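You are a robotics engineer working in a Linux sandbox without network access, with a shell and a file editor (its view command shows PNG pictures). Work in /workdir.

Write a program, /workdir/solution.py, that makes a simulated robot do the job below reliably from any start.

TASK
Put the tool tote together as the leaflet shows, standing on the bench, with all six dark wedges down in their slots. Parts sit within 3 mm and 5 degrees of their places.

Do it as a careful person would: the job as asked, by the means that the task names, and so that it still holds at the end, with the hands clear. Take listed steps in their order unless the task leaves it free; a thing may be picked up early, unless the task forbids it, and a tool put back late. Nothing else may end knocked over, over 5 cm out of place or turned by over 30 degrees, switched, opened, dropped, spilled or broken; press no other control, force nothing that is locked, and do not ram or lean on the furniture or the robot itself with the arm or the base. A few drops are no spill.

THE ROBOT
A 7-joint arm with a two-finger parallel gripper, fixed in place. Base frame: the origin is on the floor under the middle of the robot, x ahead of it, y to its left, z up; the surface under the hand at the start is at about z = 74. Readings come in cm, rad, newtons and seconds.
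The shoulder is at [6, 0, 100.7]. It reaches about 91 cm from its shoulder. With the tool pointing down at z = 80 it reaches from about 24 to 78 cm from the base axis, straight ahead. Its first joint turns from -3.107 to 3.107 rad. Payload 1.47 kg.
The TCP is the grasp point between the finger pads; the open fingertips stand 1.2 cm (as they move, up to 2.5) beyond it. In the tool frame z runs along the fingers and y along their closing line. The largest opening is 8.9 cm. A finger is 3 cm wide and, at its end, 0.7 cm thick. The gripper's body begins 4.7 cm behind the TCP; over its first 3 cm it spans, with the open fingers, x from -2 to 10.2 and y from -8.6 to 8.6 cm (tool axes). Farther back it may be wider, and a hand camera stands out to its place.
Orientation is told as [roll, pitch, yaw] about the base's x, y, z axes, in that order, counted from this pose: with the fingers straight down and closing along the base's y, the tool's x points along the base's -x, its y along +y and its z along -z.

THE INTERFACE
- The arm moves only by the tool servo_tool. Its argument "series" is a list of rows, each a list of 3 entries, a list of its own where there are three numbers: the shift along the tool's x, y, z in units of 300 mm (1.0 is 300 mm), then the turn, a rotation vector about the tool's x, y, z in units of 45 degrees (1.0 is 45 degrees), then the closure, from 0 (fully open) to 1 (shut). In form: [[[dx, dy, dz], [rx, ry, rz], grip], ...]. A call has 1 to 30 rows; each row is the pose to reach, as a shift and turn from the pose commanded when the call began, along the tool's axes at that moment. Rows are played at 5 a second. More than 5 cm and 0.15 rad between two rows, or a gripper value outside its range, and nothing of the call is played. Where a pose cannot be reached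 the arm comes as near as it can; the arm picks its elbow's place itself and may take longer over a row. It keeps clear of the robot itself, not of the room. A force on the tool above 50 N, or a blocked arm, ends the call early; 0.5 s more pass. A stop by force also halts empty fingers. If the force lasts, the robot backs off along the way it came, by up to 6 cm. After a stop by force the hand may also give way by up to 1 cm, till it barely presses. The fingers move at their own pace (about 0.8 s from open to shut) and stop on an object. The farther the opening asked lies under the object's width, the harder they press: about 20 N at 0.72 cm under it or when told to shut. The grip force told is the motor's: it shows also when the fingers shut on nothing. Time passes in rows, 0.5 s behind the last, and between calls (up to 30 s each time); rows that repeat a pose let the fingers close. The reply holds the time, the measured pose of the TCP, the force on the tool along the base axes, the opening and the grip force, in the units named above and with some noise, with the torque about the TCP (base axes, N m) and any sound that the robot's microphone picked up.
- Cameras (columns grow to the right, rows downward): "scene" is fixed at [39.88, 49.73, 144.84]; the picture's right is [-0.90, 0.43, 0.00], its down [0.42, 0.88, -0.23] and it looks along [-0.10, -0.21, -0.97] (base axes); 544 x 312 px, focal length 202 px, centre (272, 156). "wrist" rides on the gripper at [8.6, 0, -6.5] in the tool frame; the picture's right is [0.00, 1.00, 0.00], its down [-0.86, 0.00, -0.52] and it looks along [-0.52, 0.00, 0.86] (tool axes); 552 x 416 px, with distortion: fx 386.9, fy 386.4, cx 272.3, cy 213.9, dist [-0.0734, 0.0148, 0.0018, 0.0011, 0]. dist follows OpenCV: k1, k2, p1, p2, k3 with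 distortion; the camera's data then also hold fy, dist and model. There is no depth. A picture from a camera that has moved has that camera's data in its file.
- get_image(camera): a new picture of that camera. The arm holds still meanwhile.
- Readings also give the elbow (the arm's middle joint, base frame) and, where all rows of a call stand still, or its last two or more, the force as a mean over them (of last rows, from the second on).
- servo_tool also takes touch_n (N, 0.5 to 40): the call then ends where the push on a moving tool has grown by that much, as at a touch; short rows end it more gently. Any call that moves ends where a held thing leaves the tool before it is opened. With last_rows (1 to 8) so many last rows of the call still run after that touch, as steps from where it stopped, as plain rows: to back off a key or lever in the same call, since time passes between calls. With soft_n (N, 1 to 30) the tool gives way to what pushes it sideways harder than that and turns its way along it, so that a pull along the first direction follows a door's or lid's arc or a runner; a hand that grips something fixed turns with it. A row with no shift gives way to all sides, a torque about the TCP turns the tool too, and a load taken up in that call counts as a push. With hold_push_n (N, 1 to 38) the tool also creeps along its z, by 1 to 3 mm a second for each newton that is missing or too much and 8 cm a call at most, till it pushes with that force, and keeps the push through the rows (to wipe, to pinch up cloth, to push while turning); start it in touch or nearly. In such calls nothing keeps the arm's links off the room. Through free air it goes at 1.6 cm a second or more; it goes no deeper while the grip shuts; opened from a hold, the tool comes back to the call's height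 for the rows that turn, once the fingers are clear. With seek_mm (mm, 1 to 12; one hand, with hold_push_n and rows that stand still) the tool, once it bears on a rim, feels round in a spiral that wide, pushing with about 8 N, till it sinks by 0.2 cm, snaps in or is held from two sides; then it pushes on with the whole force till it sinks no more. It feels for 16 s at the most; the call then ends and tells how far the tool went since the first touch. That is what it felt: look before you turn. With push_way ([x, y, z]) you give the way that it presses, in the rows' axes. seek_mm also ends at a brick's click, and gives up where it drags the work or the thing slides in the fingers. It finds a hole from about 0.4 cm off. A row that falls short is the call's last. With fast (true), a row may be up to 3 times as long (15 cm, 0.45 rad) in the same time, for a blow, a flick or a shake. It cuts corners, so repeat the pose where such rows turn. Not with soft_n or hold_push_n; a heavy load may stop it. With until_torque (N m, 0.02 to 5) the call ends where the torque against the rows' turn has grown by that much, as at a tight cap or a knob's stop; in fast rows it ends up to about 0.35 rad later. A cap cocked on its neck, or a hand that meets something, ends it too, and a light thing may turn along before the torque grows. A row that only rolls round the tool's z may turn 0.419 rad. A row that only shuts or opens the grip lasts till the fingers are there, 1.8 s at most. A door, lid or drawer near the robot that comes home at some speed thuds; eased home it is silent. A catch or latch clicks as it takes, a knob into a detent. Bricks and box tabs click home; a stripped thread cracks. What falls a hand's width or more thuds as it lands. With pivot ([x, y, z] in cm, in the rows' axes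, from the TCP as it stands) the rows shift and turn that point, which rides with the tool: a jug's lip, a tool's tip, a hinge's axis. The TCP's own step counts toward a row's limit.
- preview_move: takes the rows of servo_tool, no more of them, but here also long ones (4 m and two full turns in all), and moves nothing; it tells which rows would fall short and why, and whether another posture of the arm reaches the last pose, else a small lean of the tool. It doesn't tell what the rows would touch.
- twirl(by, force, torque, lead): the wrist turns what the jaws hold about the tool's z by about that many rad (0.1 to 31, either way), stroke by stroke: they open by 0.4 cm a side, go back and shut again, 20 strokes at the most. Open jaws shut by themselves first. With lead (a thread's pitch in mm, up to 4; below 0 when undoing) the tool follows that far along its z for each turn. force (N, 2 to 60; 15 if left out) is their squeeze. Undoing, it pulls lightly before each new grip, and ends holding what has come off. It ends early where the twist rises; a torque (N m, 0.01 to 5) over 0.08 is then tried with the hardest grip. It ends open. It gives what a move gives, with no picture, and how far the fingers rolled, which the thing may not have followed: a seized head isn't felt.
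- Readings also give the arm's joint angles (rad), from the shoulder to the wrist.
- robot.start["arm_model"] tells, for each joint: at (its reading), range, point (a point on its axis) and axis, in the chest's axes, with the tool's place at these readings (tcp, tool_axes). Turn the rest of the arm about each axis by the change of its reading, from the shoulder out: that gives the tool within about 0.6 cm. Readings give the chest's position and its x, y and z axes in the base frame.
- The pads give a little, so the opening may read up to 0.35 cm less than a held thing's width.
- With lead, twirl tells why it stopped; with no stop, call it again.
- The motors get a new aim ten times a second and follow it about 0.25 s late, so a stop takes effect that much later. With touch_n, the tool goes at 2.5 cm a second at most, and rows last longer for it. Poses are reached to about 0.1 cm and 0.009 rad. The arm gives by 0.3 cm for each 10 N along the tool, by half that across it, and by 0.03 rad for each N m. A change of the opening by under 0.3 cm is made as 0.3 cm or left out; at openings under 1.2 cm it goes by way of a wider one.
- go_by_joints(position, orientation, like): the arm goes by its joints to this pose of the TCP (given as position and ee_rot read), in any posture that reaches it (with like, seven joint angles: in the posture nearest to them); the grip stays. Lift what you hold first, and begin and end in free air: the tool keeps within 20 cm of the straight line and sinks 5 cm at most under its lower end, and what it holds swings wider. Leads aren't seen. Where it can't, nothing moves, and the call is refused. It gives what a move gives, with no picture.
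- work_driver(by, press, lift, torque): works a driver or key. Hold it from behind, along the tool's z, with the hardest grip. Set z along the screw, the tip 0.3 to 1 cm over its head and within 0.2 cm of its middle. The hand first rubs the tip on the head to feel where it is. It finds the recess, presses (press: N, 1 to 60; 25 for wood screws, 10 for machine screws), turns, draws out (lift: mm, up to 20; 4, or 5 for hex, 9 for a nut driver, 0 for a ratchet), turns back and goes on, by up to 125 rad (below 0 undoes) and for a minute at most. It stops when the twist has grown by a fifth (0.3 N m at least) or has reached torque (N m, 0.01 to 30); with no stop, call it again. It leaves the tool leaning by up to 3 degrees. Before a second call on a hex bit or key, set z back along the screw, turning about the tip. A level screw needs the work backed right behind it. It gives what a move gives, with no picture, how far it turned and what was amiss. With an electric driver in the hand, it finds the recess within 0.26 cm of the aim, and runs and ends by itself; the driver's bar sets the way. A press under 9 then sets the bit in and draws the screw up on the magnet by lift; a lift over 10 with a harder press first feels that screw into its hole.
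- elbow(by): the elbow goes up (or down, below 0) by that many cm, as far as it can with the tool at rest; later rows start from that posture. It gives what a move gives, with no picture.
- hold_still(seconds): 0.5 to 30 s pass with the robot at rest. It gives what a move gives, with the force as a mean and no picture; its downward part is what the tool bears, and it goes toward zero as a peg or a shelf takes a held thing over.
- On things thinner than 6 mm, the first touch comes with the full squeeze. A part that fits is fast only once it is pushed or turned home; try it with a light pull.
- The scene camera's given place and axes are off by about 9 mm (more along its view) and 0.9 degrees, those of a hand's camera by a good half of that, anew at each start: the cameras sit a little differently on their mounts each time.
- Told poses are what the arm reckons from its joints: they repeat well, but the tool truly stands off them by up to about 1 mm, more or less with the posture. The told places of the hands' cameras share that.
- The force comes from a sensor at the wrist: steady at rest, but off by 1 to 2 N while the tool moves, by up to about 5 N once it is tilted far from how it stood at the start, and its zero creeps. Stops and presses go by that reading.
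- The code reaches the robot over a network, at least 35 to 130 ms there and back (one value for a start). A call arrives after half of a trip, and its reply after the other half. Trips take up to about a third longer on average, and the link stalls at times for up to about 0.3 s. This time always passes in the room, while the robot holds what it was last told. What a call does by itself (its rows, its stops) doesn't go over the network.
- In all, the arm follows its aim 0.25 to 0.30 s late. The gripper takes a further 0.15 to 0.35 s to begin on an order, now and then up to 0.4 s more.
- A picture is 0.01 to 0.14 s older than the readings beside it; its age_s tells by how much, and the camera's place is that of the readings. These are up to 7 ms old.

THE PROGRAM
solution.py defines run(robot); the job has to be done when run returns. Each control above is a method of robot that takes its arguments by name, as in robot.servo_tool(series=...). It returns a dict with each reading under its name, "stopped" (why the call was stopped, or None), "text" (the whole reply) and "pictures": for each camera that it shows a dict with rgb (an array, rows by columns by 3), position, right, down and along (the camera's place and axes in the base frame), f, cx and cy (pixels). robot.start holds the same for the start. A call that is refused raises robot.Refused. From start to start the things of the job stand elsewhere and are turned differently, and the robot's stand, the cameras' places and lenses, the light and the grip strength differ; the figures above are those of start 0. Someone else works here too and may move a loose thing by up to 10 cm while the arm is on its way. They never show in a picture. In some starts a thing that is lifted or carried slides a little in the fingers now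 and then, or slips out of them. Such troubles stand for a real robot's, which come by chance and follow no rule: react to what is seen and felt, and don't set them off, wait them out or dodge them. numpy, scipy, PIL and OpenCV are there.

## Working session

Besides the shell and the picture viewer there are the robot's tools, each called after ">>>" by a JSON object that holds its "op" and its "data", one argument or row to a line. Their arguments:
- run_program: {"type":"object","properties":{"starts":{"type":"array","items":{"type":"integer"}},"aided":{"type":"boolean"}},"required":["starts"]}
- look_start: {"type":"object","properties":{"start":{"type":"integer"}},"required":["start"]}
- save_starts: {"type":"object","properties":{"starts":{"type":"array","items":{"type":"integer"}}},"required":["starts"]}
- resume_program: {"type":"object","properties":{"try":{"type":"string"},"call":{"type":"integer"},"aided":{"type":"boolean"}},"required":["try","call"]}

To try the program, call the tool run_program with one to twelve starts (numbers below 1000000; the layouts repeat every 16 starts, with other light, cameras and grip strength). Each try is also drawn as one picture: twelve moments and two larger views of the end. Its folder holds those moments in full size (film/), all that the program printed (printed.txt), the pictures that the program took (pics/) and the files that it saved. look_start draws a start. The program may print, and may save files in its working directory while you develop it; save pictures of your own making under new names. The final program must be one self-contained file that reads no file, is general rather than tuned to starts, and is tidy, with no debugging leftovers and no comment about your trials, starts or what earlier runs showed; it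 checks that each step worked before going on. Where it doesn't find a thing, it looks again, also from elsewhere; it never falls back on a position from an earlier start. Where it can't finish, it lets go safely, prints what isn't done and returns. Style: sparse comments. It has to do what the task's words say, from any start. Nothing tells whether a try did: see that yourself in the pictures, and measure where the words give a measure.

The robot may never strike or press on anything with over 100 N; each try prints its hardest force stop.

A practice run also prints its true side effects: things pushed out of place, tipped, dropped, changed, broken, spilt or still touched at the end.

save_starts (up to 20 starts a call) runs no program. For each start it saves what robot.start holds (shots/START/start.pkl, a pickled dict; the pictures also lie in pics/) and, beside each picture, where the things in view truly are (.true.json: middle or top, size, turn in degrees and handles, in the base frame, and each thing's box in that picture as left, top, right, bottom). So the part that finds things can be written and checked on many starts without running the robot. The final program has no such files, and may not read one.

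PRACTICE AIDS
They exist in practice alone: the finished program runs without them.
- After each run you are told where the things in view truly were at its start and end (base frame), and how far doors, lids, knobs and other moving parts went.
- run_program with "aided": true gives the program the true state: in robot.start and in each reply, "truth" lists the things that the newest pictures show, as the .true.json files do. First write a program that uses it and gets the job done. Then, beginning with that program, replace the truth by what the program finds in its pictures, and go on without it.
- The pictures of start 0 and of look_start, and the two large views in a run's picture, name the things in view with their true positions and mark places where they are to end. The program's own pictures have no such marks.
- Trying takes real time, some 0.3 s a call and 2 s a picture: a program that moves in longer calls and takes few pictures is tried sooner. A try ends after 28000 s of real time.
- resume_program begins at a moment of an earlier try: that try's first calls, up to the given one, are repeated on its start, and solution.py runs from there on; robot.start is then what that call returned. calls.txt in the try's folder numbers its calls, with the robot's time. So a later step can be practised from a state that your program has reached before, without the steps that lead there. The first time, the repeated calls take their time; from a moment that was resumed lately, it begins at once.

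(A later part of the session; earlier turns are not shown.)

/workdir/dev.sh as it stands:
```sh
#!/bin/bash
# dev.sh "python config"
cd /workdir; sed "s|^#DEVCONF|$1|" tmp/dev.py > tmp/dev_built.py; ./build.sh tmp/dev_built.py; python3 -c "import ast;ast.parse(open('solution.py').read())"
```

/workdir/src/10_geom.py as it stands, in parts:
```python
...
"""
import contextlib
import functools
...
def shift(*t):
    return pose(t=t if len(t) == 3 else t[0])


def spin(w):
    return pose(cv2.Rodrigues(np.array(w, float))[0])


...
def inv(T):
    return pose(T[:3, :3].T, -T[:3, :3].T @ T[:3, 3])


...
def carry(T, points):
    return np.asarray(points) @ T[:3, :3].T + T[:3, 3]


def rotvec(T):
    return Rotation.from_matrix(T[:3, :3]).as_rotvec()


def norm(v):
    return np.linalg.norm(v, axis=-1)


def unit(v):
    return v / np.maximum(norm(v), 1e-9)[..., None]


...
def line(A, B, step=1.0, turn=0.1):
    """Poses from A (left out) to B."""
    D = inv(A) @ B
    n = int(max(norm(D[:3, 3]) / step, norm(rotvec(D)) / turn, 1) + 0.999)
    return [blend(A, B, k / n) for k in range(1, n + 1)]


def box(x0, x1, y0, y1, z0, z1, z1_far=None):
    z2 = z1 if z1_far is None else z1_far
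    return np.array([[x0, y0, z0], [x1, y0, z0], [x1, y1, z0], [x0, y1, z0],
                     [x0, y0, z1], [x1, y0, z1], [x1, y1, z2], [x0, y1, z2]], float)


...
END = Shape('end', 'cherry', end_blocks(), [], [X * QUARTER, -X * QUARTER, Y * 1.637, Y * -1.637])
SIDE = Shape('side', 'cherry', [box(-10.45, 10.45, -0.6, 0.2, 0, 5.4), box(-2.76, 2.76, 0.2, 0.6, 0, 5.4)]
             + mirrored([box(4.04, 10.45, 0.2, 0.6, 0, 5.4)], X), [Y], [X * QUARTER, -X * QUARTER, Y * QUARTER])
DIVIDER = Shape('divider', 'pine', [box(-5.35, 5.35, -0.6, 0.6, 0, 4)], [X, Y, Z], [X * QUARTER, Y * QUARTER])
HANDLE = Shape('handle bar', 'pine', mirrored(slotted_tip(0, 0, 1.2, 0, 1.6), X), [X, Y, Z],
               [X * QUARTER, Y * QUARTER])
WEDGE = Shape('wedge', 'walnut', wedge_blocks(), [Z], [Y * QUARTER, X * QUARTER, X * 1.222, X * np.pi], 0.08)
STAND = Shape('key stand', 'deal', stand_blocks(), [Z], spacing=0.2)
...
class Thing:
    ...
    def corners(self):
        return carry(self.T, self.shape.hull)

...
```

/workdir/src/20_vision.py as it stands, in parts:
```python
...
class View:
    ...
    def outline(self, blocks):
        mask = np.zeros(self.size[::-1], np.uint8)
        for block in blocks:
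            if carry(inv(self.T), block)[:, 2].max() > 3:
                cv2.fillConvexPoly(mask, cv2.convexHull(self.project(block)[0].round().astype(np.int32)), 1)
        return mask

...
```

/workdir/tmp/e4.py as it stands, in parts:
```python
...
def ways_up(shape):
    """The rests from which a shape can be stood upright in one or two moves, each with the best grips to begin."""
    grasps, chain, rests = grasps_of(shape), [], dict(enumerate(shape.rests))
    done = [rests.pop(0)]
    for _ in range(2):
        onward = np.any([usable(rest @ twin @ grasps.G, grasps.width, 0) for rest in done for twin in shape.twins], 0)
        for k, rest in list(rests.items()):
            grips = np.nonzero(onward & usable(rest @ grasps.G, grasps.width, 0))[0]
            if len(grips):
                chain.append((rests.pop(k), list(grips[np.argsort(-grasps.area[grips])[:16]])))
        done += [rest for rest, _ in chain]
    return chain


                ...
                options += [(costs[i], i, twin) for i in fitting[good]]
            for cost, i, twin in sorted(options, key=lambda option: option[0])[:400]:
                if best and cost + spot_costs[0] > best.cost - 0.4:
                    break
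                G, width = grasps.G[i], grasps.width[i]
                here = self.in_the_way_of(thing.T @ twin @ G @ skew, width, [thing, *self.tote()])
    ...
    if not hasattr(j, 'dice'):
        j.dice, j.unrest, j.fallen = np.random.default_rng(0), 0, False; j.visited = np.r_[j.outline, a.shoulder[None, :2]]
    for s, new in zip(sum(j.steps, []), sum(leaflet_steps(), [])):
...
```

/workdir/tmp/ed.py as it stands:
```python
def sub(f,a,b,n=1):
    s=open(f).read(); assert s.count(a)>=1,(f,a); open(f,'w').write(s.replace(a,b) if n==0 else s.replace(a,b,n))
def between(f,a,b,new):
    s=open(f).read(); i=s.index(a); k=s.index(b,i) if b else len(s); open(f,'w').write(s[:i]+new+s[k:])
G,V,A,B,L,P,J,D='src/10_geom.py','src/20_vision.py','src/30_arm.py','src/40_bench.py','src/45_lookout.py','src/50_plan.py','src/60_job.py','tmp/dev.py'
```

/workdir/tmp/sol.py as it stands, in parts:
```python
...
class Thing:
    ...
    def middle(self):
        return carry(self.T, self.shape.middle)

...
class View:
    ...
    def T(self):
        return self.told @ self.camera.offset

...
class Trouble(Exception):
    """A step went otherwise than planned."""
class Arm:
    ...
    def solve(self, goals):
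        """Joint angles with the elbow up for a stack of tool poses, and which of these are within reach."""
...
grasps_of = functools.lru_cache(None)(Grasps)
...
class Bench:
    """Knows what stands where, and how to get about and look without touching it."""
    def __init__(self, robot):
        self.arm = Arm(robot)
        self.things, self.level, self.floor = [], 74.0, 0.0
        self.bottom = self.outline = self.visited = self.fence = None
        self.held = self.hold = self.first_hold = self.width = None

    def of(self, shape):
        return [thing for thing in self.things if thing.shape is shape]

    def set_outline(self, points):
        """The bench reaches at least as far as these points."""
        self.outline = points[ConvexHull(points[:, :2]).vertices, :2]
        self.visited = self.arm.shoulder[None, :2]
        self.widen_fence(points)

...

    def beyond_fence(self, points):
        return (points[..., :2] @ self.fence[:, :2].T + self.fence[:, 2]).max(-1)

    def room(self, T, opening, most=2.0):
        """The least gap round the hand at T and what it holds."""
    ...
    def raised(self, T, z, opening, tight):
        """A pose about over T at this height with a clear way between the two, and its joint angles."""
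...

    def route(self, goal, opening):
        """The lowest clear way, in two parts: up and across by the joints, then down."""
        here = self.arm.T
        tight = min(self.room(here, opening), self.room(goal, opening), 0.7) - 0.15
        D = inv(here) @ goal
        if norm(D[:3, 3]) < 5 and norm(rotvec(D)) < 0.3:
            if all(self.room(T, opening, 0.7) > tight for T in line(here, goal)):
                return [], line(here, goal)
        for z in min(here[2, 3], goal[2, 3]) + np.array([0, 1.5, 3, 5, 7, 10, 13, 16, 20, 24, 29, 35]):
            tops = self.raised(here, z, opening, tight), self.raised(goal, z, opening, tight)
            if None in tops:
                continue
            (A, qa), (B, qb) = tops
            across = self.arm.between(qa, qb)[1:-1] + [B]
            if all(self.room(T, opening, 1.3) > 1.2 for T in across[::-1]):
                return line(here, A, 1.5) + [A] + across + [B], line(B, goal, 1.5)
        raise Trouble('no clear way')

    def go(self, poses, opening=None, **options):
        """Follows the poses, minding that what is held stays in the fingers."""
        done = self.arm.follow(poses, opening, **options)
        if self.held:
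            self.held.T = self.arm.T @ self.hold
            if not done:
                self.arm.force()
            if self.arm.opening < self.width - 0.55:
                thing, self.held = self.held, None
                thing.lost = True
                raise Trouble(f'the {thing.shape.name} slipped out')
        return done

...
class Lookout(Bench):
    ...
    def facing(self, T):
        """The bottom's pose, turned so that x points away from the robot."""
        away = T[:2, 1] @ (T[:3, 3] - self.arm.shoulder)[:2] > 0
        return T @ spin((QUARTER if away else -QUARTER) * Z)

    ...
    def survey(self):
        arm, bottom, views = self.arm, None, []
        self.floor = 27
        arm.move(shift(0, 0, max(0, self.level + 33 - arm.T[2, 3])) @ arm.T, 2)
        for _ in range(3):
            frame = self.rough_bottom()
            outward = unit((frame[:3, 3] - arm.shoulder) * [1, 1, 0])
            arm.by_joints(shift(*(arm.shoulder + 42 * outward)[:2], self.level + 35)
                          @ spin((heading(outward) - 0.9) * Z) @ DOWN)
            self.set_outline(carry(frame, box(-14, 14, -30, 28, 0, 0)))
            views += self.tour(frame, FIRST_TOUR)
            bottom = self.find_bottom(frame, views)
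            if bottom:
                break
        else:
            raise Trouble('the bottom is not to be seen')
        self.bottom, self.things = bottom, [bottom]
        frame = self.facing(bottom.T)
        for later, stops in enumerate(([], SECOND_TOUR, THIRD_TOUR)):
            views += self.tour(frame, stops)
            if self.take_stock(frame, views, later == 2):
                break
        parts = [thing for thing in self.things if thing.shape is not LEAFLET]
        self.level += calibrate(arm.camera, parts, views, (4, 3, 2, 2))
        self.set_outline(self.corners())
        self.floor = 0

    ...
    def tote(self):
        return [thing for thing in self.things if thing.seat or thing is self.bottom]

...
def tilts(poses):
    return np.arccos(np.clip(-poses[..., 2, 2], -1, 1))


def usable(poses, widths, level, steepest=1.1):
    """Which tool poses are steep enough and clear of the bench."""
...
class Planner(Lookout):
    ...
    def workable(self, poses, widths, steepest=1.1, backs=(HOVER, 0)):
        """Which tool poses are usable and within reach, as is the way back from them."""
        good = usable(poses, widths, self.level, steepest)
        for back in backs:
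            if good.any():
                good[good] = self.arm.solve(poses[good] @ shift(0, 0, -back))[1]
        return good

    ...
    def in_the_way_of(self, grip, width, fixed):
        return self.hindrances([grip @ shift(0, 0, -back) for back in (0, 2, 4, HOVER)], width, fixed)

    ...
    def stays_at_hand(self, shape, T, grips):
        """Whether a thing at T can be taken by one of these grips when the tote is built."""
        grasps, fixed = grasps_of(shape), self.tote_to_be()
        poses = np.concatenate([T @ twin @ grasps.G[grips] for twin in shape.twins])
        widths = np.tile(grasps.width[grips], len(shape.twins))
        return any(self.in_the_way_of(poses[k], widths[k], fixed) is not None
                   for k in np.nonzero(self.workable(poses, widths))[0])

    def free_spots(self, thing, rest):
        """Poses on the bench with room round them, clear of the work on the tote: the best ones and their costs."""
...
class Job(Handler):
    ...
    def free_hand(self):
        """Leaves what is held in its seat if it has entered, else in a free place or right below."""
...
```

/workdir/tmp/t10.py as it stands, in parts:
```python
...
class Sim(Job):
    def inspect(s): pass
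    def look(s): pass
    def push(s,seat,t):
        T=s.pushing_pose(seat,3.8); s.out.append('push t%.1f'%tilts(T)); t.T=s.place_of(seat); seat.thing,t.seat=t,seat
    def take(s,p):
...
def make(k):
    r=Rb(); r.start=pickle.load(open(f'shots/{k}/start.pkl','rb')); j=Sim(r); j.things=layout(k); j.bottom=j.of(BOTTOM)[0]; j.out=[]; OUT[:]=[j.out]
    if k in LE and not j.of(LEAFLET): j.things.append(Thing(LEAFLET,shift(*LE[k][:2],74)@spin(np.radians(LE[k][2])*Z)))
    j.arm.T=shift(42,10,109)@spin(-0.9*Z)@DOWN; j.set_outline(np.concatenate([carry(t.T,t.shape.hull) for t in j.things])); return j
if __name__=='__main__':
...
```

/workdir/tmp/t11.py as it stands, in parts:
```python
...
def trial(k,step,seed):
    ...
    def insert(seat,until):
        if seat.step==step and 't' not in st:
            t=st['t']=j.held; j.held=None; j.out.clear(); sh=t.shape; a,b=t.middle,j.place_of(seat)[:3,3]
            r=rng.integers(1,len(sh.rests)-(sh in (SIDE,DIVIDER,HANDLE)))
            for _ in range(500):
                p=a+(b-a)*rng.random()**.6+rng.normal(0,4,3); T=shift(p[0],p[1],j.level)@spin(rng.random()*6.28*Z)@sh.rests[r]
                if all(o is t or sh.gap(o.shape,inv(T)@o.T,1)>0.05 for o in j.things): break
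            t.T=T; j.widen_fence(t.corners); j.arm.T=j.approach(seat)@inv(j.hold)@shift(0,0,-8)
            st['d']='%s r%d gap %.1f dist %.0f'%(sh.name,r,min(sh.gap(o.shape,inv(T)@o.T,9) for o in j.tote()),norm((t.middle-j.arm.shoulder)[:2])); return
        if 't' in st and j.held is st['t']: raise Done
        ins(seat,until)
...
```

```bash
cd /workdir; pkill -f t11.py; cat > tmp/t12.py <<'EOF'
from t11 import *
import sol
old=Planner.plan_moving
def pm(s,thing,rest,g):
    t=time.time(); p=old(s,thing,rest,g)
    print('  pm',thing.shape.name,thing.middle.round(1),thing.T[2,:3].round(1),'->',rest[2,:3].round(1),len(g),bool(p) and ([b.shape.name for b in p.blockers],p.goal[:3,3].round(),tilts(thing.T@p.twin@p.grip).round(2)),'%.1fs'%(time.time()-t),flush=True); return p
Planner.plan_moving=pm
s=int(sys.argv[1]); trial(s*7%16,[0,1,2,3,4,5,1][s%7],s)
EOF
export OMP_NUM_THREADS=1 OPENBLAS_NUM_THREADS=1; (timeout 100 python3 tmp/t12.py 3 > tmp/o1.txt 2>&1 &) ; timeout 100 python3 tmp/t12.py 4 > tmp/o2.txt 2>&1; sed -n 5,18p tmp/o1.txt | cut -c1-200; echo; sed -n 1,24p tmp/o2.txt | cut -c1-200
```

```text
  pm handle bar [34.  30.9 74.8] [0. 0. 1.] -> [0. 0. 1.] 4 ([], array([31., 29., 74.]), np.float64(0.0)) 0.2s
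  pm handle bar [36.2 34.2 75.2] [0. 1. 0.] -> [0. 0. 1.] 4 False 0.1s
  pm handle bar [36.2 34.2 75.2] [0. 1. 0.] -> [0. 0. 1.] 0 False 0.1s
  pm handle bar [36.2 34.2 75.2] [0. 1. 0.] -> [-1.  0.  0.] 16 False 0.1s
  pm handle bar [36.2 34.2 75.2] [0. 1. 0.] -> [0. 1. 0.] 8 ([], array([30., 29., 75.]), np.float64(0.0)) 0.2s
Traceback (most recent call last):
  File "/workdir/tmp/t12.py", line 8, in <module>
    s=int(sys.argv[1]); trial(s*7%16,[0,1,2,3,4,5,1][s%7],s)
                        ~~~~~^^^^^^^^^^^^^^^^^^^^^^^^^^^^^^^
  File "/workdir/tmp/t11.py", line 19, in trial
    try: j.assemble()
         ~~~~~~~~~~^^
  File "/workdir/tmp/sol.py", line 1947, in assemble
    self.free_hand()
    ~~~~~~~~~~~~~~^^
  File "/workdir/tmp/sol.py", line 1929, in free_hand
    self.go(line(self.arm.T, shift(-height * Z) @ self.arm.T, 0.3), touch_n=3)
    ~~~~~~~^^^^^^^^^^^^^^^^^^^^^^^^^^^^^^^^^^^^^^^^^^^^^^^^^^^^^^^^^^^^^^^^^^^
  File "/workdir/tmp/sol.py", line 868, in go
    done = self.arm.follow(poses, opening, **options)
  File "/workdir/tmp/sol.py", line 709, in follow
    self.reply = self.robot.servo_tool(series=rows, **options)
                 ^^^^^^^^^^^^^^^^^^^^^
AttributeError: 'Rb' object has no attribute 'servo_tool'
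```

```bash
cd /workdir; cat tmp/o1.txt | cut -c1-200 | head -30; python3 - <<'EOF'
exec(open('/workdir/tmp/ed.py').read())
sub('/workdir/tmp/t10.py',"    def inspect(s): pass\n","    def inspect(s): pass\n    def free_hand(s):\n        if s.held: s.out.append('(held)'); s.held=None\n")
sub('/workdir/tmp/t11.py',"            t.T=T; j.widen","            else: raise KeyError\n            t.T=T; j.widen")
EOF
export OMP_NUM_THREADS=1; timeout 100 python3 tmp/t12.py 4 2>&1 | cut -c1-200 | tail -8
```

```text
  pm handle bar [37.3 18.5 74.8] [0. 0. 1.] -> [0. 0. 1.] 4 ([], array([31., 27., 74.]), np.float64(0.2)) 0.7s
  pm wedge [45.9 39.3 76.1] [0. 0. 1.] -> [0. 0. 1.] 4 ([], array([61.,  5., 74.]), np.float64(0.0)) 0.7s
  pm wedge [58.4 34.9 76.1] [0. 0. 1.] -> [0. 0. 1.] 4 ([], array([55., 39., 74.]), np.float64(0.0)) 0.7s
  pm wedge [45.9 17.2 76.1] [0. 0. 1.] -> [0. 0. 1.] 4 ([], array([49.,  9., 74.]), np.float64(0.0)) 0.7s
  pm wedge [31.  38.  76.1] [0. 0. 1.] -> [0. 0. 1.] 4 ([], array([62., 12., 74.]), np.float64(0.26)) 3.0s
  pm handle bar [36.2 34.2 75.2] [-0.  1. -0.] -> [0. 0. 1.] 0 False 0.1s
  pm handle bar [36.2 34.2 75.2] [-0.  1. -0.] -> [-1.  0.  0.] 16 False 0.1s
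  pm handle bar [36.2 34.2 75.2] [-0.  1. -0.] -> [0. 1. 0.] 8 ([], array([32., 30., 75.]), np.float64(0.0)) 0.2s
  pm handle bar [36.2 34.2 75.2] [-0.  1. -0.] -> [0. 0. 1.] 4 False 0.1s
  pm handle bar [36.2 34.2 75.2] [-0.  1. -0.] -> [0. 0. 1.] 0 False 0.1s
  pm handle bar [36.2 34.2 75.2] [-0.  1. -0.] -> [-1.  0.  0.] 16 False 0.1s
  pm handle bar [36.2 34.2 75.2] [-0.  1. -0.] -> [0. 1. 0.] 8 ([], array([32., 30., 75.]), np.float64(0.0)) 0.2s
12 4 handle bar r1 gap 0.2 dist 46 FAIL 30 !no clear way.; !no clear way.; !no clear way.; !no clear way.
```

```bash
cd /workdir; export OMP_NUM_THREADS=1; timeout 100 python3 tmp/t12.py 3 2>&1 | cut -c1-200 | sed -n 6,16p; cat > tmp/t13.py <<'EOF'
from t10 import *
j=make(12)
for sh in SIDE,DIVIDER,HANDLE,WEDGE,END:
    g=grasps_of(sh); t=j.of(sh)[0]
    for rest,grips in ways_up(sh):
        spots,_=j.free_spots(t,rest)
        reach=np.array([j.workable(spots@g.G[i],g.width[i]) for i in grips])
        print(sh.name,rest[2,:3].round(1),len(spots),'reach any %.2f'%reach.any(0).mean(),'each',reach.mean(1).round(1)[:8],'cam up',(rest@g.G[grips])[:8,2,0].round(1),'hand %.2f'%np.mean([j.stays_at_hand(sh,T,grips) for T in spots[:30]]))
EOF
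python3 tmp/t13.py
```

```text
  pm divider [13.6 49.3 74.6] [0. 1. 0.] -> [0. 0. 1.] 4 False 0.1s
  pm divider [13.6 49.3 74.6] [0. 1. 0.] -> [0. 0. 1.] 0 False 0.1s
  pm divider [13.6 49.3 74.6] [0. 1. 0.] -> [-1.  0.  0.] 16 False 1.0s
  pm divider [13.6 49.3 74.6] [0. 1. 0.] -> [0. 1. 0.] 16 ([], array([19., 50., 75.]), np.float64(0.0)) 0.2s
  pm divider [20.2 48.1 74.6] [0. 1. 0.] -> [0. 0. 1.] 4 False 0.1s
  pm divider [20.2 48.1 74.6] [0. 1. 0.] -> [0. 0. 1.] 0 False 0.1s
  pm divider [20.2 48.1 74.6] [0. 1. 0.] -> [-1.  0.  0.] 16 False 0.8s
  pm divider [20.2 48.1 74.6] [0. 1. 0.] -> [0. 1. 0.] 16 ([], array([19., 50., 75.]), np.float64(0.0)) 0.2s
  pm divider [20.2 48.1 74.6] [0. 1. 0.] -> [0. 0. 1.] 4 False 0.1s
  pm divider [20.2 48.1 74.6] [0. 1. 0.] -> [0. 0. 1.] 0 False 0.1s
  pm divider [20.2 48.1 74.6] [0. 1. 0.] -> [-1.  0.  0.] 16 False 0.8s
side [-1.  0.  0.] 192 reach any 0.84 each [0.5 0.5 0.4 0.4 0.5 0.5 0.4 0.4] cam up [-0.9 -0.9  0.9  0.9 -0.9 -0.9  0.9  0.9] hand 0.67
side [0. 1. 0.] 21 reach any 1.00 each [0.5 0.5 0.5 0.5 0.5 0.5 0.5 0.5] cam up [-0.5 -0.5  0.5  0.5 -0.5 -0.5  0.5  0.5] hand 0.86
side [ 0. -1.  0.] 22 reach any 0.91 each [0.3 0.4 0.5 0.5 0.5 0.5 0.4 0.3] cam up [-0.5 -0.5  0.5  0.5 -0.5 -0.5  0.5  0.5] hand 0.77
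divider [-1.  0.  0.] 192 reach any 0.93 each [0.1 0.1 0.1 0.1 0.1 0.1 0.6 0.6] cam up [ 0.9  0.9  0.9  0.9  0.9  0.9 -0.7 -0.7] hand 0.77
divider [0. 1. 0.] 156 reach any 0.81 each [0.5 0.5 0.4 0.4 0.5 0.5 0.4 0.5] cam up [-0.5 -0.5  0.5  0.5 -0.5 -0.5  0.5 -0.5] hand 0.67
handle bar [-1.  0.  0.] 192 reach any 0.99 each [0.9 0.9 0.8 0.6 0.6 0.8 0.8 0.8] cam up [-0.5 -0.5 -0.7 -0.9 -0.9 -0.7 -0.7 -0.7] hand 0.97
handle bar [0. 1. 0.] 52 reach any 0.85 each [0.5 0.6 0.6 0.6 0.6 0.6 0.6 0.6] cam up [-0.5  0.5  0.5  0.5  0.5  0.5  0.5 -0.5] hand 0.73
wedge [-1.  0.  0.] 192 reach any 0.70 each [0.7 0.  0.7 0.1 0.7 0.6 0.  0.6] cam up [-0.5  0.9 -0.5  0.8 -0.5 -0.6  0.9 -0.6] hand 0.37
wedge [0. 1. 0.] 192 reach any 0.70 each [0.1 0.  0.1 0.  0.7 0.7 0.6 0.6] cam up [ 0.8  0.9  0.8  0.9 -0.5 -0.5 -0.6 -0.6] hand 0.33
wedge [0.  0.9 0.3] 192 reach any 0.90 each [0.9 0.8 0.9 0.8 0.1 0.9 0.7 0. ] cam up [-0.2 -0.3 -0.2 -0.3  0.8 -0.2 -0.5  0.9] hand 0.90
wedge [ 0.  0. -1.] 192 reach any 0.06 each [0.1 0.1] cam up [0.9 0.9] hand 0.00
end [0. 1. 0.] 142 reach any 0.49 each [0.4 0.5 0.5 0.4 0.5 0.4 0.5 0.4] cam up [ 0.5 -0.5 -0.5  0.5 -0.5  0.5 -0.5  0.5] hand 0.40
end [ 0. -1.  0.] 139 reach any 0.50 each [0.5 0.4 0.4 0.5 0.5 0.4 0.4 0.5] cam up [-0.5  0.5  0.5 -0.5 -0.5  0.5  0.5 -0.5] hand 0.40
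end [-1.   0.  -0.1] 11 reach any 0.91 each [0.2 0.1 0.5 0.5 0.2 0.1] cam up [ 0.9  0.9 -0.5 -0.5  0.9  0.9] hand 0.64
end [ 1.   0.  -0.1] 10 reach any 0.90 each [0.1 0.1 0.4 0.4 0.1 0.1] cam up [ 0.9  0.9 -0.5 -0.5  0.9  0.9] hand 0.60
```

```bash
cd /workdir; export OMP_NUM_THREADS=1; cat > tmp/t13.py <<'EOF'
from t10 import *
j=make(12)
print(j.arm.robot.start['arm_model']['range'])
for sh in SIDE,DIVIDER,HANDLE,WEDGE,END:
    g=grasps_of(sh); t=j.of(sh)[0]; ch=ways_up(sh)
    for (a,_),b in [(c,sh.rests[0]) for c in ch[:1]]+[(ch[-1],ch[0][0])]:
        rows={}
        for tw in sh.twins:
            for i in np.nonzero(usable(a@g.G,g.width,0)&usable(b@tw@g.G,g.width,0))[0]:
                key=(round((a@g.G[i])[2,0],1),round((b@tw@g.G[i])[2,0],1)); 
                if key not in rows or g.area[i]>g.area[rows[key][0]]: rows[key]=(i,tw)
        spots=np.array([shift(r,0,74)@spin(y*Z) for r in (35,45,55,65) for y in np.arange(24)*np.pi/12])
        for key,(i,tw) in sorted(rows.items()):
            print(sh.name,a[2,:3].round(),key,'area %.1f'%g.area[i],g.G[i][:3,3].round(),j.workable(spots@a@g.G[i],g.width[i]).reshape(4,-1).sum(1),j.workable(spots@b@tw@g.G[i],g.width[i]).reshape(4,-1).sum(1))
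EOF
python3 tmp/t13.py | sed 's/np.float64//g'
```

```text
[[-3.05433, 3.05433], [-2.02458, 2.05949], [-3.05433, 3.05433], [-0.05236, 3.15905], [-3.05433, 3.05433], [-1.65806, 3.10669], [-3.05433, 3.05433]]
side [-1.  0.  0.] ((-0.9), (0.5)) area 8.5 [-0.  0.  5.] [19 17 10  6] [ 8 12 12 14]
side [-1.  0.  0.] ((-0.7), (0.7)) area 8.1 [-1.  0.  5.] [17 19 12 10] [ 2  8 10  8]
side [-1.  0.  0.] ((-0.5), (0.9)) area 8.1 [-10.   0.   4.] [17 23 23 14] [0 0 6 6]
side [-1.  0.  0.] ((0.7), (-0.7)) area 8.1 [-7.  0.  5.] [ 8 14 14 12] [19 17 10  6]
side [-1.  0.  0.] ((0.9), (-0.5)) area 8.5 [-6.  0.  5.] [ 6 10 10  6] [17 19 18 12]
side [ 0. -1.  0.] ((-0.5), (0.9)) area 1.5 [-1. -2.  3.] [17 17 19 16] [ 2  8 10  6]
side [ 0. -1.  0.] ((0.5), (-0.9)) area 1.5 [-1. -2.  3.] [ 8 10 12 16] [19 17 10  6]
side [ 0. -1.  0.] ((0.7), (-0.7)) area 1.2 [-1. -2.  3.] [ 0  6 10  8] [17 19 14 10]
side [ 0. -1.  0.] ((0.9), (-0.5)) area 1.3 [-1. -2.  3.] [0 0 8 4] [17 21 21 14]
divider [-1.  0.  0.] ((-0.9), (0.5)) area 7.6 [-4.  0.  3.] [17 17 10  6] [ 6 12 12 14]
divider [-1.  0.  0.] ((-0.7), (0.7)) area 7.8 [-4.  0.  3.] [17 17 12 10] [ 0  6 10  8]
divider [-1.  0.  0.] ((-0.5), (0.9)) area 7.7 [-5.  0.  3.] [17 21 21 14] [0 0 6 6]
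divider [-1.  0.  0.] ((0.9), (-0.5)) area 8.9 [-1.  0.  3.] [0 0 8 4] [17 17 19 14]
divider [0. 1. 0.] ((-0.5), (0.9)) area 1.1 [-0.  2.  2.] [17 17 19 16] [0 0 8 4]
divider [0. 1. 0.] ((0.5), (-0.9)) area 1.1 [-4.  2.  2.] [ 6  8 12 14] [19 17 10  6]
divider [0. 1. 0.] ((0.7), (-0.7)) area 0.9 [-1.  2.  2.] [ 0  6 10  8] [17 17 12  8]
divider [0. 1. 0.] ((0.9), (-0.5)) area 1.0 [-1.  2.  2.] [0 0 8 4] [17 19 21 14]
handle bar [-1.  0.  0.] ((-0.9), (0.5)) area 1.8 [-1.  0.  3.] [19 16 10  6] [ 8 10 12 14]
handle bar [-1.  0.  0.] ((-0.7), (0.7)) area 1.8 [-1.  0.  3.] [17 19 14 10] [ 0  6 10  8]
handle bar [-1.  0.  0.] ((-0.5), (0.9)) area 1.8 [-1.  0.  3.] [17 23 21 14] [0 0 8 4]
handle bar [-1.  0.  0.] ((0.9), (-0.5)) area 1.0 [-0.  0.  3.] [ 6  8 10  6] [17 17 19 16]
handle bar [0. 1. 0.] ((-0.5), (0.9)) area 3.9 [-7.  2.  1.] [17 19 16 12] [ 8 12 10  6]
handle bar [0. 1. 0.] ((0.5), (-0.9)) area 3.9 [-1.  2.  1.] [ 8 10 12 14] [19 17 10  6]
wedge [-1.  0.  0.] ((-0.6), (0.8)) area 0.7 [-2.  0.  4.] [17 17 17 12] [ 0  0 10  8]
wedge [-1.  0.  0.] ((-0.5), (0.9)) area 0.8 [-2.  0.  4.] [17 17 19 14] [0 0 8 4]
wedge [-1.  0.  0.] ((0.8), (-0.6)) area 0.8 [-2.  0.  4.] [0 0 8 8] [17 17 17 10]
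wedge [-1.  0.  0.] ((0.9), (-0.5)) area 0.8 [-2.  0.  4.] [0 0 8 4] [17 19 19 14]
end [0. 1. 0.] ((-0.9), (0.5)) area 5.2 [ 0.  0. 15.] [19 12  8  6] [10 16 16 16]
end [0. 1. 0.] ((-0.7), (0.7)) area 5.8 [ 0.  1. 16.] [19 19 10  8] [ 8 12 14 10]
end [0. 1. 0.] ((-0.5), (0.9)) area 6.5 [ 0.  2. 16.] [17 21 18 12] [ 8 10 10  6]
end [0. 1. 0.] ((0.5), (-0.9)) area 6.5 [ 0.  2. 16.] [ 8 14 14 12] [19 17 10  6]
end [0. 1. 0.] ((0.7), (-0.7)) area 5.8 [ 0.  1. 16.] [ 6 10 10  8] [17 19 14 10]
end [0. 1. 0.] ((0.9), (-0.5)) area 5.2 [ 0.  0. 15.] [0 0 8 6] [17 23 21 16]
end [ 1.  0. -0.] ((-0.5), (0.9)) area 0.6 [ 4. -0.  1.] [17 18 20 15] [0 5 5 5]
end [ 1.  0. -0.] ((0.9), (-0.5)) area 0.6 [3. 2. 1.] [0 0 7 6] [18 21 20 14]
```

```bash
cd /workdir; cat > tmp/e5.py <<'EOF'
exec(open('tmp/ed.py').read())
sub(P,"each with the best grips to begin","each with some grips to begin")
between(P,"        onward = np.any([usable(rest @ twin","        done += [rest",'''        onward = np.any([usable(rest @ twin @ grasps.G, grasps.width, 0) for rest in done for twin in shape.twins], 0)
        for k, rest in list(rests.items()):
            grips = np.nonzero(onward & usable(rest @ grasps.G, grasps.width, 0))[0]
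            if len(grips):
                broadest = {tuple(grasps.G[i, :3, 0].round(2)): i for i in grips[np.argsort(grasps.area[grips])]}
                chain.append((rests.pop(k), list(broadest.values())))
''')
sub(P,"for cost, i, twin in sorted(options, key=lambda option: option[0])[:400]:\n                if best and cost + spot_costs[0] > best.cost - 0.4:\n                    break\n",
"""tried = collections.Counter()
            for cost, i, twin in sorted(options, key=lambda option: option[0]):
                if best and cost + spot_costs[0] > best.cost - 0.4:
                    break
                slant = tuple(grasps.G[i, :3, 0].round(2))
                tried[slant] += 1
                if tried[slant] > 30:
                    continue
""")
sub(G,"import contextlib","import collections\nimport contextlib")
between(B,"    def route(self, goal, opening):","    def go(self",'''    def route(self, goal, opening, sidestep=True):
        """The lowest clear way, in two parts: up and across by the joints, then down."""
        here = self.arm.T
        tight = min(self.room(here, opening), self.room(goal, opening), 0.7) - 0.15
        D = inv(here) @ goal
        if norm(D[:3, 3]) < 5 and norm(rotvec(D)) < 0.3:
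            if all(self.room(T, opening, 0.7) > tight for T in line(here, goal)):
                return [], line(here, goal)
        for start in self.ways_out(opening, tight):
            for z in min(here[2, 3], goal[2, 3]) + np.array([0, 1.5, 3, 5, 7, 10, 13, 16, 20, 24, 29, 35]):
                tops = self.raised(start, z, opening, tight), self.raised(goal, z, opening, tight)
                if None in tops:
                    continue
                (A, qa), (B, qb) = tops
                across = self.arm.between(qa, qb)[1:-1] + [B]
                if all(self.room(T, opening, 1.3) > 1.2 for T in across[::-1]):
                    out = [] if start is here else line(here, start, 0.5)
                    return out + line(start, A, 1.5) + [A] + across + [B], line(B, goal, 1.5)
        raise Trouble('no clear way')

    def ways_out(self, opening, tight):
        """Where the hand may begin to rise: where it is, or after a small step out from under something."""
        here = self.arm.T
        yield here
        steps = [size * np.r_[np.cos(turn), np.sin(turn), 0.1] for size in (1.5, 4, 8) for turn in np.arange(8) * np.pi / 4]
        starts = (shift(step) @ here for step in [-4 * here[:3, 2], *steps])
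        yield from itertools.islice((
            start for start in starts if self.arm.solve(start)[1][0]
            and all(self.room(T, opening, 0.7) > tight for T in line(here, start, 0.5))
            and self.raised(start, self.level + 24, opening, tight)), 2)

''')
sub(B,"def route(self, goal, opening, sidestep=True):","def route(self, goal, opening):")
EOF
python3 tmp/e5.py; ./dev.sh "MAX_TROUBLE=5"; export OMP_NUM_THREADS=1; timeout 200 python3 tmp/t12.py 3 > tmp/o1.txt 2>&1 &
timeout 200 python3 tmp/t12.py 4 > tmp/o2.txt 2>&1; wait; sed -n 6,16p tmp/o1.txt | cut -c1-200; echo; sed -n 1,12p tmp/o2.txt | cut -c1-200
```

```text
  pm divider [13.6 49.3 74.6] [0. 1. 0.] -> [0. 0. 1.] 4 False 0.2s
  pm divider [13.6 49.3 74.6] [0. 1. 0.] -> [0. 0. 1.] 0 False 0.2s
  pm divider [13.6 49.3 74.6] [0. 1. 0.] -> [-1.  0.  0.] 8 False 1.5s
  pm divider [13.6 49.3 74.6] [0. 1. 0.] -> [0. 1. 0.] 8 ([], array([19., 50., 75.]), np.float64(0.0)) 0.3s
  pm divider [20.2 48.1 74.6] [0. 1. 0.] -> [0. 0. 1.] 4 False 0.1s
  pm divider [20.2 48.1 74.6] [0. 1. 0.] -> [0. 0. 1.] 0 False 0.1s
  pm divider [20.2 48.1 74.6] [0. 1. 0.] -> [-1.  0.  0.] 8 False 1.2s
  pm divider [20.2 48.1 74.6] [0. 1. 0.] -> [0. 1. 0.] 8 ([], array([19., 50., 75.]), np.float64(0.0)) 0.3s
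  pm divider [20.2 48.1 74.6] [0. 1. 0.] -> [0. 0. 1.] 4 False 0.1s
  pm divider [20.2 48.1 74.6] [0. 1. 0.] -> [0. 0. 1.] 0 False 0.2s
  pm divider [20.2 48.1 74.6] [0. 1. 0.] -> [-1.  0.  0.] 8 False 1.2s

  pm handle bar [34.  30.9 74.8] [0. 0. 1.] -> [0. 0. 1.] 4 ([], array([31., 29., 74.]), np.float64(0.0)) 0.2s
  pm handle bar [36.2 34.2 75.2] [0. 1. 0.] -> [0. 0. 1.] 4 False 0.2s
  pm handle bar [36.2 34.2 75.2] [0. 1. 0.] -> [0. 0. 1.] 0 False 0.2s
  pm handle bar [36.2 34.2 75.2] [0. 1. 0.] -> [-1.  0.  0.] 8 False 0.2s
  pm handle bar [36.2 34.2 75.2] [0. 1. 0.] -> [0. 1. 0.] 4 ([], array([30., 29., 75.]), np.float64(0.0)) 0.3s
  pm handle bar [36.2 34.2 75.2] [-0.  1. -0.] -> [0. 0. 1.] 4 False 0.2s
  pm handle bar [36.2 34.2 75.2] [-0.  1. -0.] -> [0. 0. 1.] 0 False 0.2s
  pm handle bar [36.2 34.2 75.2] [-0.  1. -0.] -> [-1.  0.  0.] 8 False 0.2s
  pm handle bar [36.2 34.2 75.2] [-0.  1. -0.] -> [0. 1. 0.] 4 ([], array([32., 30., 75.]), np.float64(0.0)) 0.3s
  pm handle bar [36.2 34.2 75.2] [-0.  1. -0.] -> [0. 0. 1.] 4 False 0.2s
  pm handle bar [36.2 34.2 75.2] [-0.  1. -0.] -> [0. 0. 1.] 0 False 0.2s
  pm handle bar [36.2 34.2 75.2] [-0.  1. -0.] -> [-1.  0.  0.] 8 False 0.2s
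```

```bash
cd /workdir; export OMP_NUM_THREADS=1; cat > tmp/t14.py <<'EOF'
from t11 import *
import collections
old=Planner.plan_moving
def pm(s,thing,rest,ng):
    if abs(rest[2,0])>.9:
        sh=thing.shape; g=grasps_of(sh); spots,_=s.free_spots(thing,rest); print('spots',len(spots),'radii',np.percentile(norm(spots[:,:2,3]-s.arm.shoulder[:2]),[0,50,100]).round(),'suits',np.mean([s.stays_at_hand(sh,T,ng) for T in spots[:40]]))
        fit=np.nonzero(usable(rest@g.G,g.width,0))[0]; c=collections.Counter()
        for tw in sh.twins:
            us=usable(thing.T@tw@g.G[fit],g.width[fit],s.level); ok=s.workable(thing.T@tw@g.G[fit],g.width[fit])
            for i,u,o in zip(fit,us,ok):
                if u:
                    key=(round((thing.T@tw@g.G[i])[2,0],1),round((rest@g.G[i])[2,0],1))
                    if not o: c[key,'unreach']+=1; continue
                    h=s.in_the_way_of(thing.T@tw@g.G[i],g.width[i],[thing,*s.tote()])
                    if h is None: c[key,'blocked']+=1; continue
                    w=s.workable(spots@g.G[i],g.width[i]); c[key,'spots %d'%w.sum(), sum(s.in_the_way_of(T@g.G[i],g.width[i],s.tote()) in (set(),{thing}) for T in spots[w][:10])]+=1
        for k in sorted(c,key=str): print(k,c[k])
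        raise KeyError
    return old(s,thing,rest,ng)
Planner.plan_moving=pm
s=int(sys.argv[1]); trial(s*7%16,[0,1,2,3,4,5,1][s%7],s)
EOF
python3 tmp/t14.py 3 | sed 's/np.float64//g' | head -20;  python3 tmp/t14.py 4 | sed 's/np.float64//g' | head
```

```text
spots 192 radii [40. 51. 62.] suits 0.625
(((-0.5), (0.9)), 'blocked') 48
(((-0.5), (0.9)), 'spots 55', 0) 1
(((-0.5), (0.9)), 'spots 55', 2) 1
(((-0.5), (0.9)), 'spots 56', 0) 7
(((-0.5), (0.9)), 'spots 56', 2) 7
(((0.5), (-0.9)), 'blocked') 28
(((0.5), (-0.9)), 'unreach') 4
(((0.7), (-0.7)), 'unreach') 40
(((0.9), (-0.5)), 'unreach') 52
5 3 divider r1 gap 9.0 dist 50 FAIL 41 
spots 192 radii [37. 41. 57.] suits 0.925
(((-0.5), (0.9)), 'blocked') 2
(((-0.5), (0.9)), 'unreach') 2
(((0.5), (-0.9)), 'unreach') 12
12 4 handle bar r1 gap 0.2 dist 46 FAIL 31 
```

```bash
cd /workdir; ls runs/023_start34 | grep -v "^[LKS][0-9]"; python3 -c "
import cv2,glob,numpy as np
ims=[cv2.imread(glob.glob('shots/%d/pics/*scene.png'%k)[0]) for k in (0,5,9,12)]
cv2.imwrite('tmp/v.png',cv2.resize(np.vstack([np.hstack(ims[:2]),np.hstack(ims[2:])]),None,fx=1.3,fy=1.3))"
```

```text
calls.txt
film
film.png
log.txt
pics
printed.txt
solution.py
```

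View /workdir/tmp/v.png

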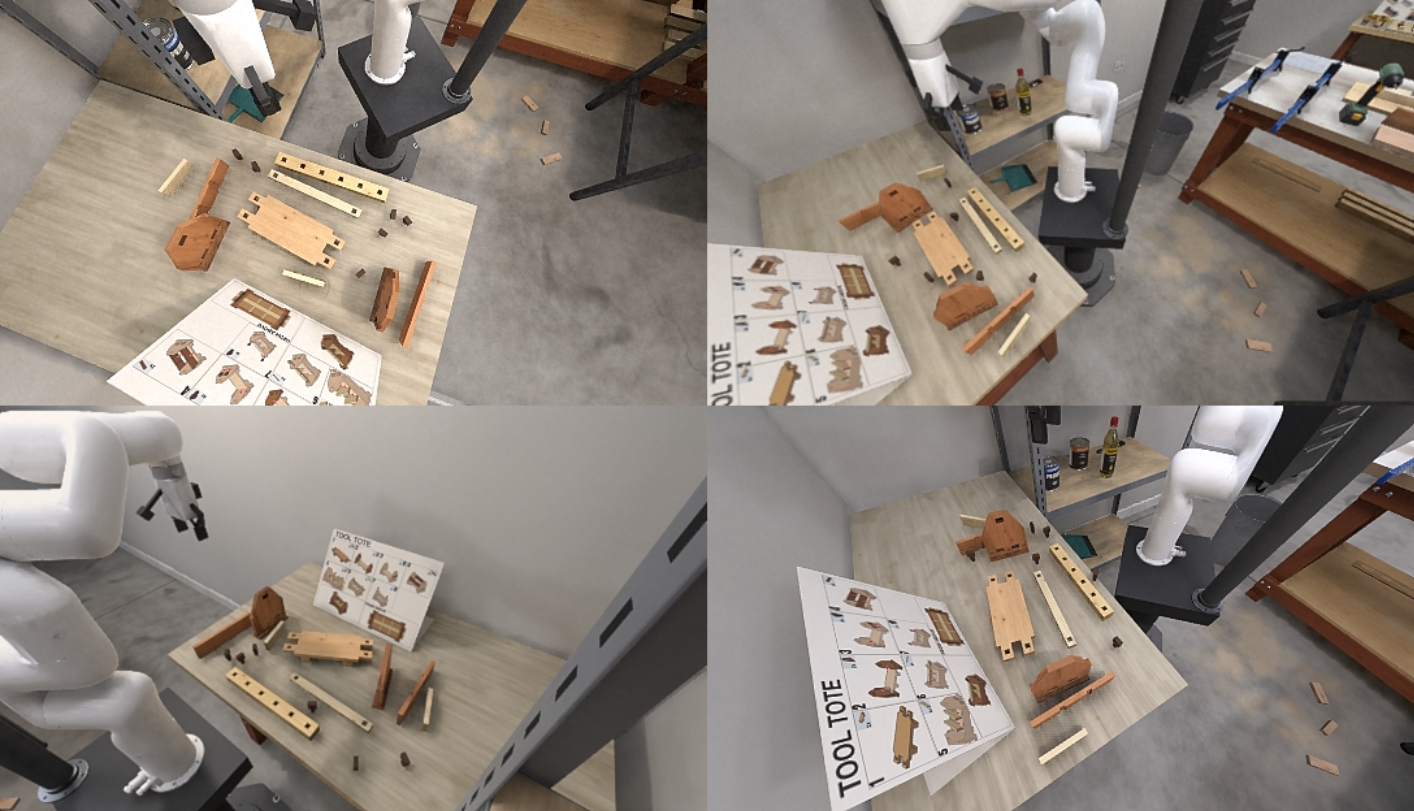

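```bash
cd /workdir; cat > tmp/e6.py <<'EOF'
exec(open('tmp/ed.py').read())
between(B,"    def set_outline(self, points):","    def beyond_fence",'''    def set_outline(self, points, ahead):
        """The bench reaches at least as far as these points."""
        self.outline = points[ConvexHull(points[:, :2]).vertices, :2]
        self.ahead, self.visited = ahead[:2], self.arm.shoulder[None, :2]
        self.widen_fence(points)

    def widen_fence(self, points):
        """The hand keeps off the rack on the right and the wall behind, by staying near where things have stood."""
        left, rays = self.ahead[::-1] * [-1, 1], unit(points - self.arm.shoulder)[:, :2]
        k = np.arctan2(rays @ left, rays @ self.ahead).argmin()
        self.visited = np.r_[self.visited, points[:, :2], points[:, :2] + 20 * left, [points[k, :2] + 18 * rays[k]]]
        self.fence = ConvexHull(self.visited).equations

''')
sub(B,"self.bottom = self.outline = self.visited","self.bottom = self.outline = self.ahead = self.visited")
sub(L,"self.set_outline(carry(frame, box(-14, 14, -30, 28, 0, 0)))","self.set_outline(carry(frame, box(-14, 14, -30, 28, 0, 0)), frame[:, 0])")
sub(L,"self.set_outline(self.corners())","self.set_outline(self.corners(), frame[:, 0])")
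sub('tmp/t10.py',"for t in j.things])); return j","for t in j.things]),j.facing(j.bottom.T)[:,0]); return j")
sub(D,"j.visited = np.r_[j.outline, a.shoulder[None, :2]]","j.set_outline(np.c_[j.outline, j.outline[:, 0] * 0 + 74], j.facing(j.bottom.T)[:, 0])")
EOF
python3 tmp/e6.py; ./dev.sh "MAX_TROUBLE=5"; export OMP_NUM_THREADS=1; cat > tmp/a10.py <<'EOF'
from t10 import *
for k in range(16):
    j=make(k); st=j.of(STAND)[0]; f=j.facing(st.T); post=carry(f,(-11,-47.5,0)); print(k,j.beyond_fence(post).round(),end='; ')
EOF
python3 tmp/a10.py; timeout 540 python3 tmp/t11.py 0 14 > tmp/o1.txt 2>&1 &
timeout 540 python3 tmp/t11.py 21 35 > tmp/o2.txt 2>&1; wait; cat tmp/o1.txt tmp/o2.txt | cut -c1-180| head -50
```

```text
0 19.0; 0 0 None FAIL 32 
7 1 wedge r2 gap 4.3 dist 48 ok 14 MOVE side t0.3; MOVE wedge t0.6
14 2 side r2 gap 3.7 dist 60 ok 7 MOVE side t0.5; MOVE side t0.8
5 3 divider r1 gap 9.0 dist 50 ok 9 MOVE divider t0.5; MOVE divider t0.5
12 4 handle bar r1 gap 0.2 dist 46 FAIL 15 !no clear way.; !no clear way.; !no clear way.; !no clear way.
3 5 wedge r3 gap 1.5 dist 58 ok 12 MOVE wedge t0.5
10 6 wedge r2 gap 1.4 dist 55 ok 18 MOVE side t0.3; MOVE divider t0.5; MOVE wedge t0.5
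1 7 end r4 gap 0.1 dist 61 FAIL 14 MOVE end t0.0; MOVE end t0.0; MOVE end t0.0; MOVE end t0.0; MOVE end t0.0; MOVE end t0.0; MOVE end t0.0; MOVE end t0.0
8 8 wedge r3 gap 0.6 dist 63 ok 10 MOVE wedge t0.4
15 9 side r1 gap 2.5 dist 50 ok 5 MOVE side t0.5; MOVE side t0.8
6 10 divider r1 gap 0.2 dist 52 FAIL 14 MOVE divider t0.3; !no clear way.; !no clear way.; !no clear way.; !no clear way.
13 11 handle bar r1 gap 0.2 dist 49 FAIL 15 !no clear way.; !no clear way.; !no clear way.; !no clear way.
4 12 wedge r3 gap 0.6 dist 42 ok 9 MOVE wedge t0.7
11 13 wedge r4 gap 0.6 dist 50 FAIL 31 MOVE divider t0.3; !the wedge cannot be moved.; !the wedge cannot be moved.; !the wedge cannot be moved.; !the wedge cannot be moved.
3 21 end r2 gap 2.9 dist 53 ok 24 MOVE wedge t0.0; MOVE wedge t0.0; MOVE end t0.5
10 22 wedge r4 gap 5.1 dist 40 FAIL 28 MOVE side t0.3; MOVE divider t0.5; MOVE wedge t0.0; MOVE wedge t0.0; MOVE wedge t0.0; MOVE wedge t0.0; MOVE wedge t0.0; MOVE wedge t0.0; MOVE
1 23 side r1 gap 2.9 dist 45 ok 13 MOVE side t0.5; MOVE side t0.8
8 24 divider r1 gap 0.1 dist 66 FAIL 16 !the divider cannot be moved.; !the divider cannot be moved.; !the divider cannot be moved.; !the divider cannot be moved.
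15 25 handle bar r1 gap 0.1 dist 56 FAIL 12 !the handle bar cannot be moved.; !the handle bar cannot be moved.; !the handle bar cannot be moved.; !the handle bar cannot be moved.
6 26 wedge r4 gap 7.8 dist 48 ok 12 MOVE wedge t1.0; MOVE wedge t0.7
13 27 wedge r1 gap 5.4 dist 47 FAIL 26 MOVE divider t0.0; MOVE divider t0.3; MOVE wedge t0.0; MOVE wedge t0.0; MOVE wedge t0.0; MOVE wedge t0.0; MOVE wedge t0.0; MOVE wedge t0.0; M
4 28 end r3 gap 0.4 dist 59 FAIL 10 !no clear way.; !no clear way.; !no clear way.; !no clear way.
11 29 wedge r4 gap 0.6 dist 45 ok 9 MOVE divider t0.3; MOVE wedge t0.1; MOVE wedge t1.0; MOVE wedge t0.5
2 30 side r1 gap 0.6 dist 66 ok 8 MOVE side t0.3; MOVE side t0.8; MOVE side t0.8
9 31 divider r1 gap 9.0 dist 46 ok 10 MOVE divider t0.5; MOVE divider t0.5
0 32 handle bar r1 gap 1.1 dist 69 FAIL 15 !no clear way.; !no clear way.; !no clear way.; !no clear way.
7 33 wedge r4 gap 1.0 dist 59 FAIL 54 !the wedge cannot be moved.; !the wedge cannot be moved.; !the wedge cannot be moved.; !the wedge cannot be moved.
14 34 wedge r1 gap 1.4 dist 43 FAIL 12 !the wedge cannot be moved.; !the wedge cannot be moved.; !the wedge cannot be moved.; !the wedge cannot be moved.Traceback (most recent call last):
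  File "/workdir/tmp/a10.py", line 3, in <module>
    j=make(k); st=j.of(STAND)[0]; f=j.facing(st.T); post=carry(f,(-11,-47.5,0)); print(k,j.beyond_fence(post).round(),end='; ')
                  ~~~~~~~~~~~^^^
IndexError: list index out of range
```

```bash
cd /workdir; export OMP_NUM_THREADS=1; cat > tmp/t15.py <<'EOF'
from t11 import *
import traceback
old=Bench.route
def rt(s,goal,op):
    try: return old(s,goal,op)
    except Trouble:
        here=s.arm.T; tight=min(s.room(here,op),s.room(goal,op),.7)-.15
        print('route fail: held',bool(s.held),'room',round(s.room(here,op),2),round(s.room(goal,op),2),'tilts',tilts(here).round(2),tilts(goal).round(2),'z',here[2,3].round(),goal[2,3].round(),'outs',len(list(s.ways_out(op,tight))))
        for z in (0,5,10,16,24,35):
            z+=min(here[2,3],goal[2,3]); a,b=s.raised(here,z,op,tight),s.raised(goal,z,op,tight)
            print('  ',round(z),bool(a),bool(b),a and b and np.round([s.room(T,op) for T in s.arm.between(a[1],b[1])][::3],1))
        raise KeyError
Bench.route=rt
for s in map(int,sys.argv[1:]): trial(s*7%16,[0,1,2,3,4,5,1][s%7],s)
EOF
python3 tmp/t15.py 4 10 11 > tmp/o1.txt 2>&1 &
python3 tmp/t15.py 28 32 > tmp/o2.txt 2>&1; wait; cat tmp/o1.txt tmp/o2.txt | cut -c1-150; sed -i 's/if abs(rest\[2,0\])>.9:/if abs(thing.T[2,2])<.9 and rest is thing.shape.rests[0] and not ng:/' tmp/t14.py; python3 tmp/t14.py 27 | sed 's/np.float64//g' | head -12; python3 tmp/t14.py 34 | sed 's/np.float64//g' | head -12
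```

```text
route fail: held True room 0.2 1.45 tilts 0.0 0.0 z 77.0 78.0 outs 1
   77 True True [ 0.2 -0.7 -0.7  0.5  0.6 -0.2 -0.8 -0.7 -0.8 -0.7 -0.7 -0.8 -0.8 -0.3
  1.4]
   82 False True None
   87 False True None
   93 False True None
   101 False True None
   112 False True None
12 4 handle bar r1 gap 0.2 dist 46 FAIL 26 
route fail: held True room 0.23 1.51 tilts 0.0 0.0 z 77.0 78.0 outs 1
   77 True True [ 0.2 -0.4 -0.   1.2]
   82 False True None
   87 False True None
   93 False True None
   101 False True None
   112 False True None
6 10 divider r1 gap 0.2 dist 52 FAIL 9 MOVE divider t0.3
route fail: held True room -0.08 1.28 tilts 0.33 0.26 z 77.0 79.0 outs 1
   77 True True [-0.1 -0.7 -0.8 -0.8 -0.8 -0.8  0.8  1.3]
   82 False True None
   87 False True None
   93 False True None
   101 False True None
   112 False True None
13 11 handle bar r1 gap 0.2 dist 49 FAIL 11 
route fail: held True room 0.19 0.21 tilts 1.05 0.52 z 79.0 83.0 outs 1
   79 True True [ 0.2 -3.1 -5.9 -7.7 -8.4 -8.2 -7.3 -5.8 -4.  -2.  -0.   0.2]
   84 False True None
   89 False True None
   95 False True None
   103 False True None
   114 False True None
4 28 end r3 gap 0.4 dist 59 FAIL 33 
route fail: held True room 0.32 1.8 tilts 0.52 1.05 z 77.0 96.0 outs 3
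   77 True True [ 0.3 -1.9 -4.1 -5.9 -7.4 -8.2 -8.5 -8.  -6.8 -4.7 -1.9  1.8]
   82 True True [ 0.8 -0.7 -0.8 -3.  -4.9 -6.2 -6.6 -6.4 -5.2 -3.3 -0.5]
   87 True True [ 1.3 -0.8 -0.8 -0.7 -2.8 -4.3 -4.9 -4.6 -3.3 -1.2  1.8]
   93 True True [ 2.   0.8 -0.7 -0.7 -0.7 -2.3 -3.  -2.6 -1.3  0.9]
   101 True True [ 2.   2.   1.8 -0.5 -0.8 -0.8 -0.8 -0.6  1.7  2. ]
   112 False True None
0 32 handle bar r1 gap 1.1 dist 69 FAIL 15 
spots 192 radii [38. 45. 57.] suits 1.0
(((-0.5), (0.9)), 'spots 23', 0) 8
(((-0.5), (0.9)), 'spots 25', 0) 4
(((-0.6), (0.8)), 'unreach') 8
(((0.8), (-0.6)), 'unreach') 6
(((0.9), (-0.5)), 'unreach') 6
13 27 wedge r1 gap 5.4 dist 47 FAIL 58 MOVE divider t0.0; MOVE divider t0.3
spots 192 radii [37. 45. 54.] suits 1.0
(((-0.5), (0.9)), 'blocked') 12
(((-0.6), (0.8)), 'blocked') 8
(((0.8), (-0.6)), 'unreach') 6
(((0.9), (-0.5)), 'unreach') 6
14 34 wedge r1 gap 1.4 dist 43 FAIL 44 
```

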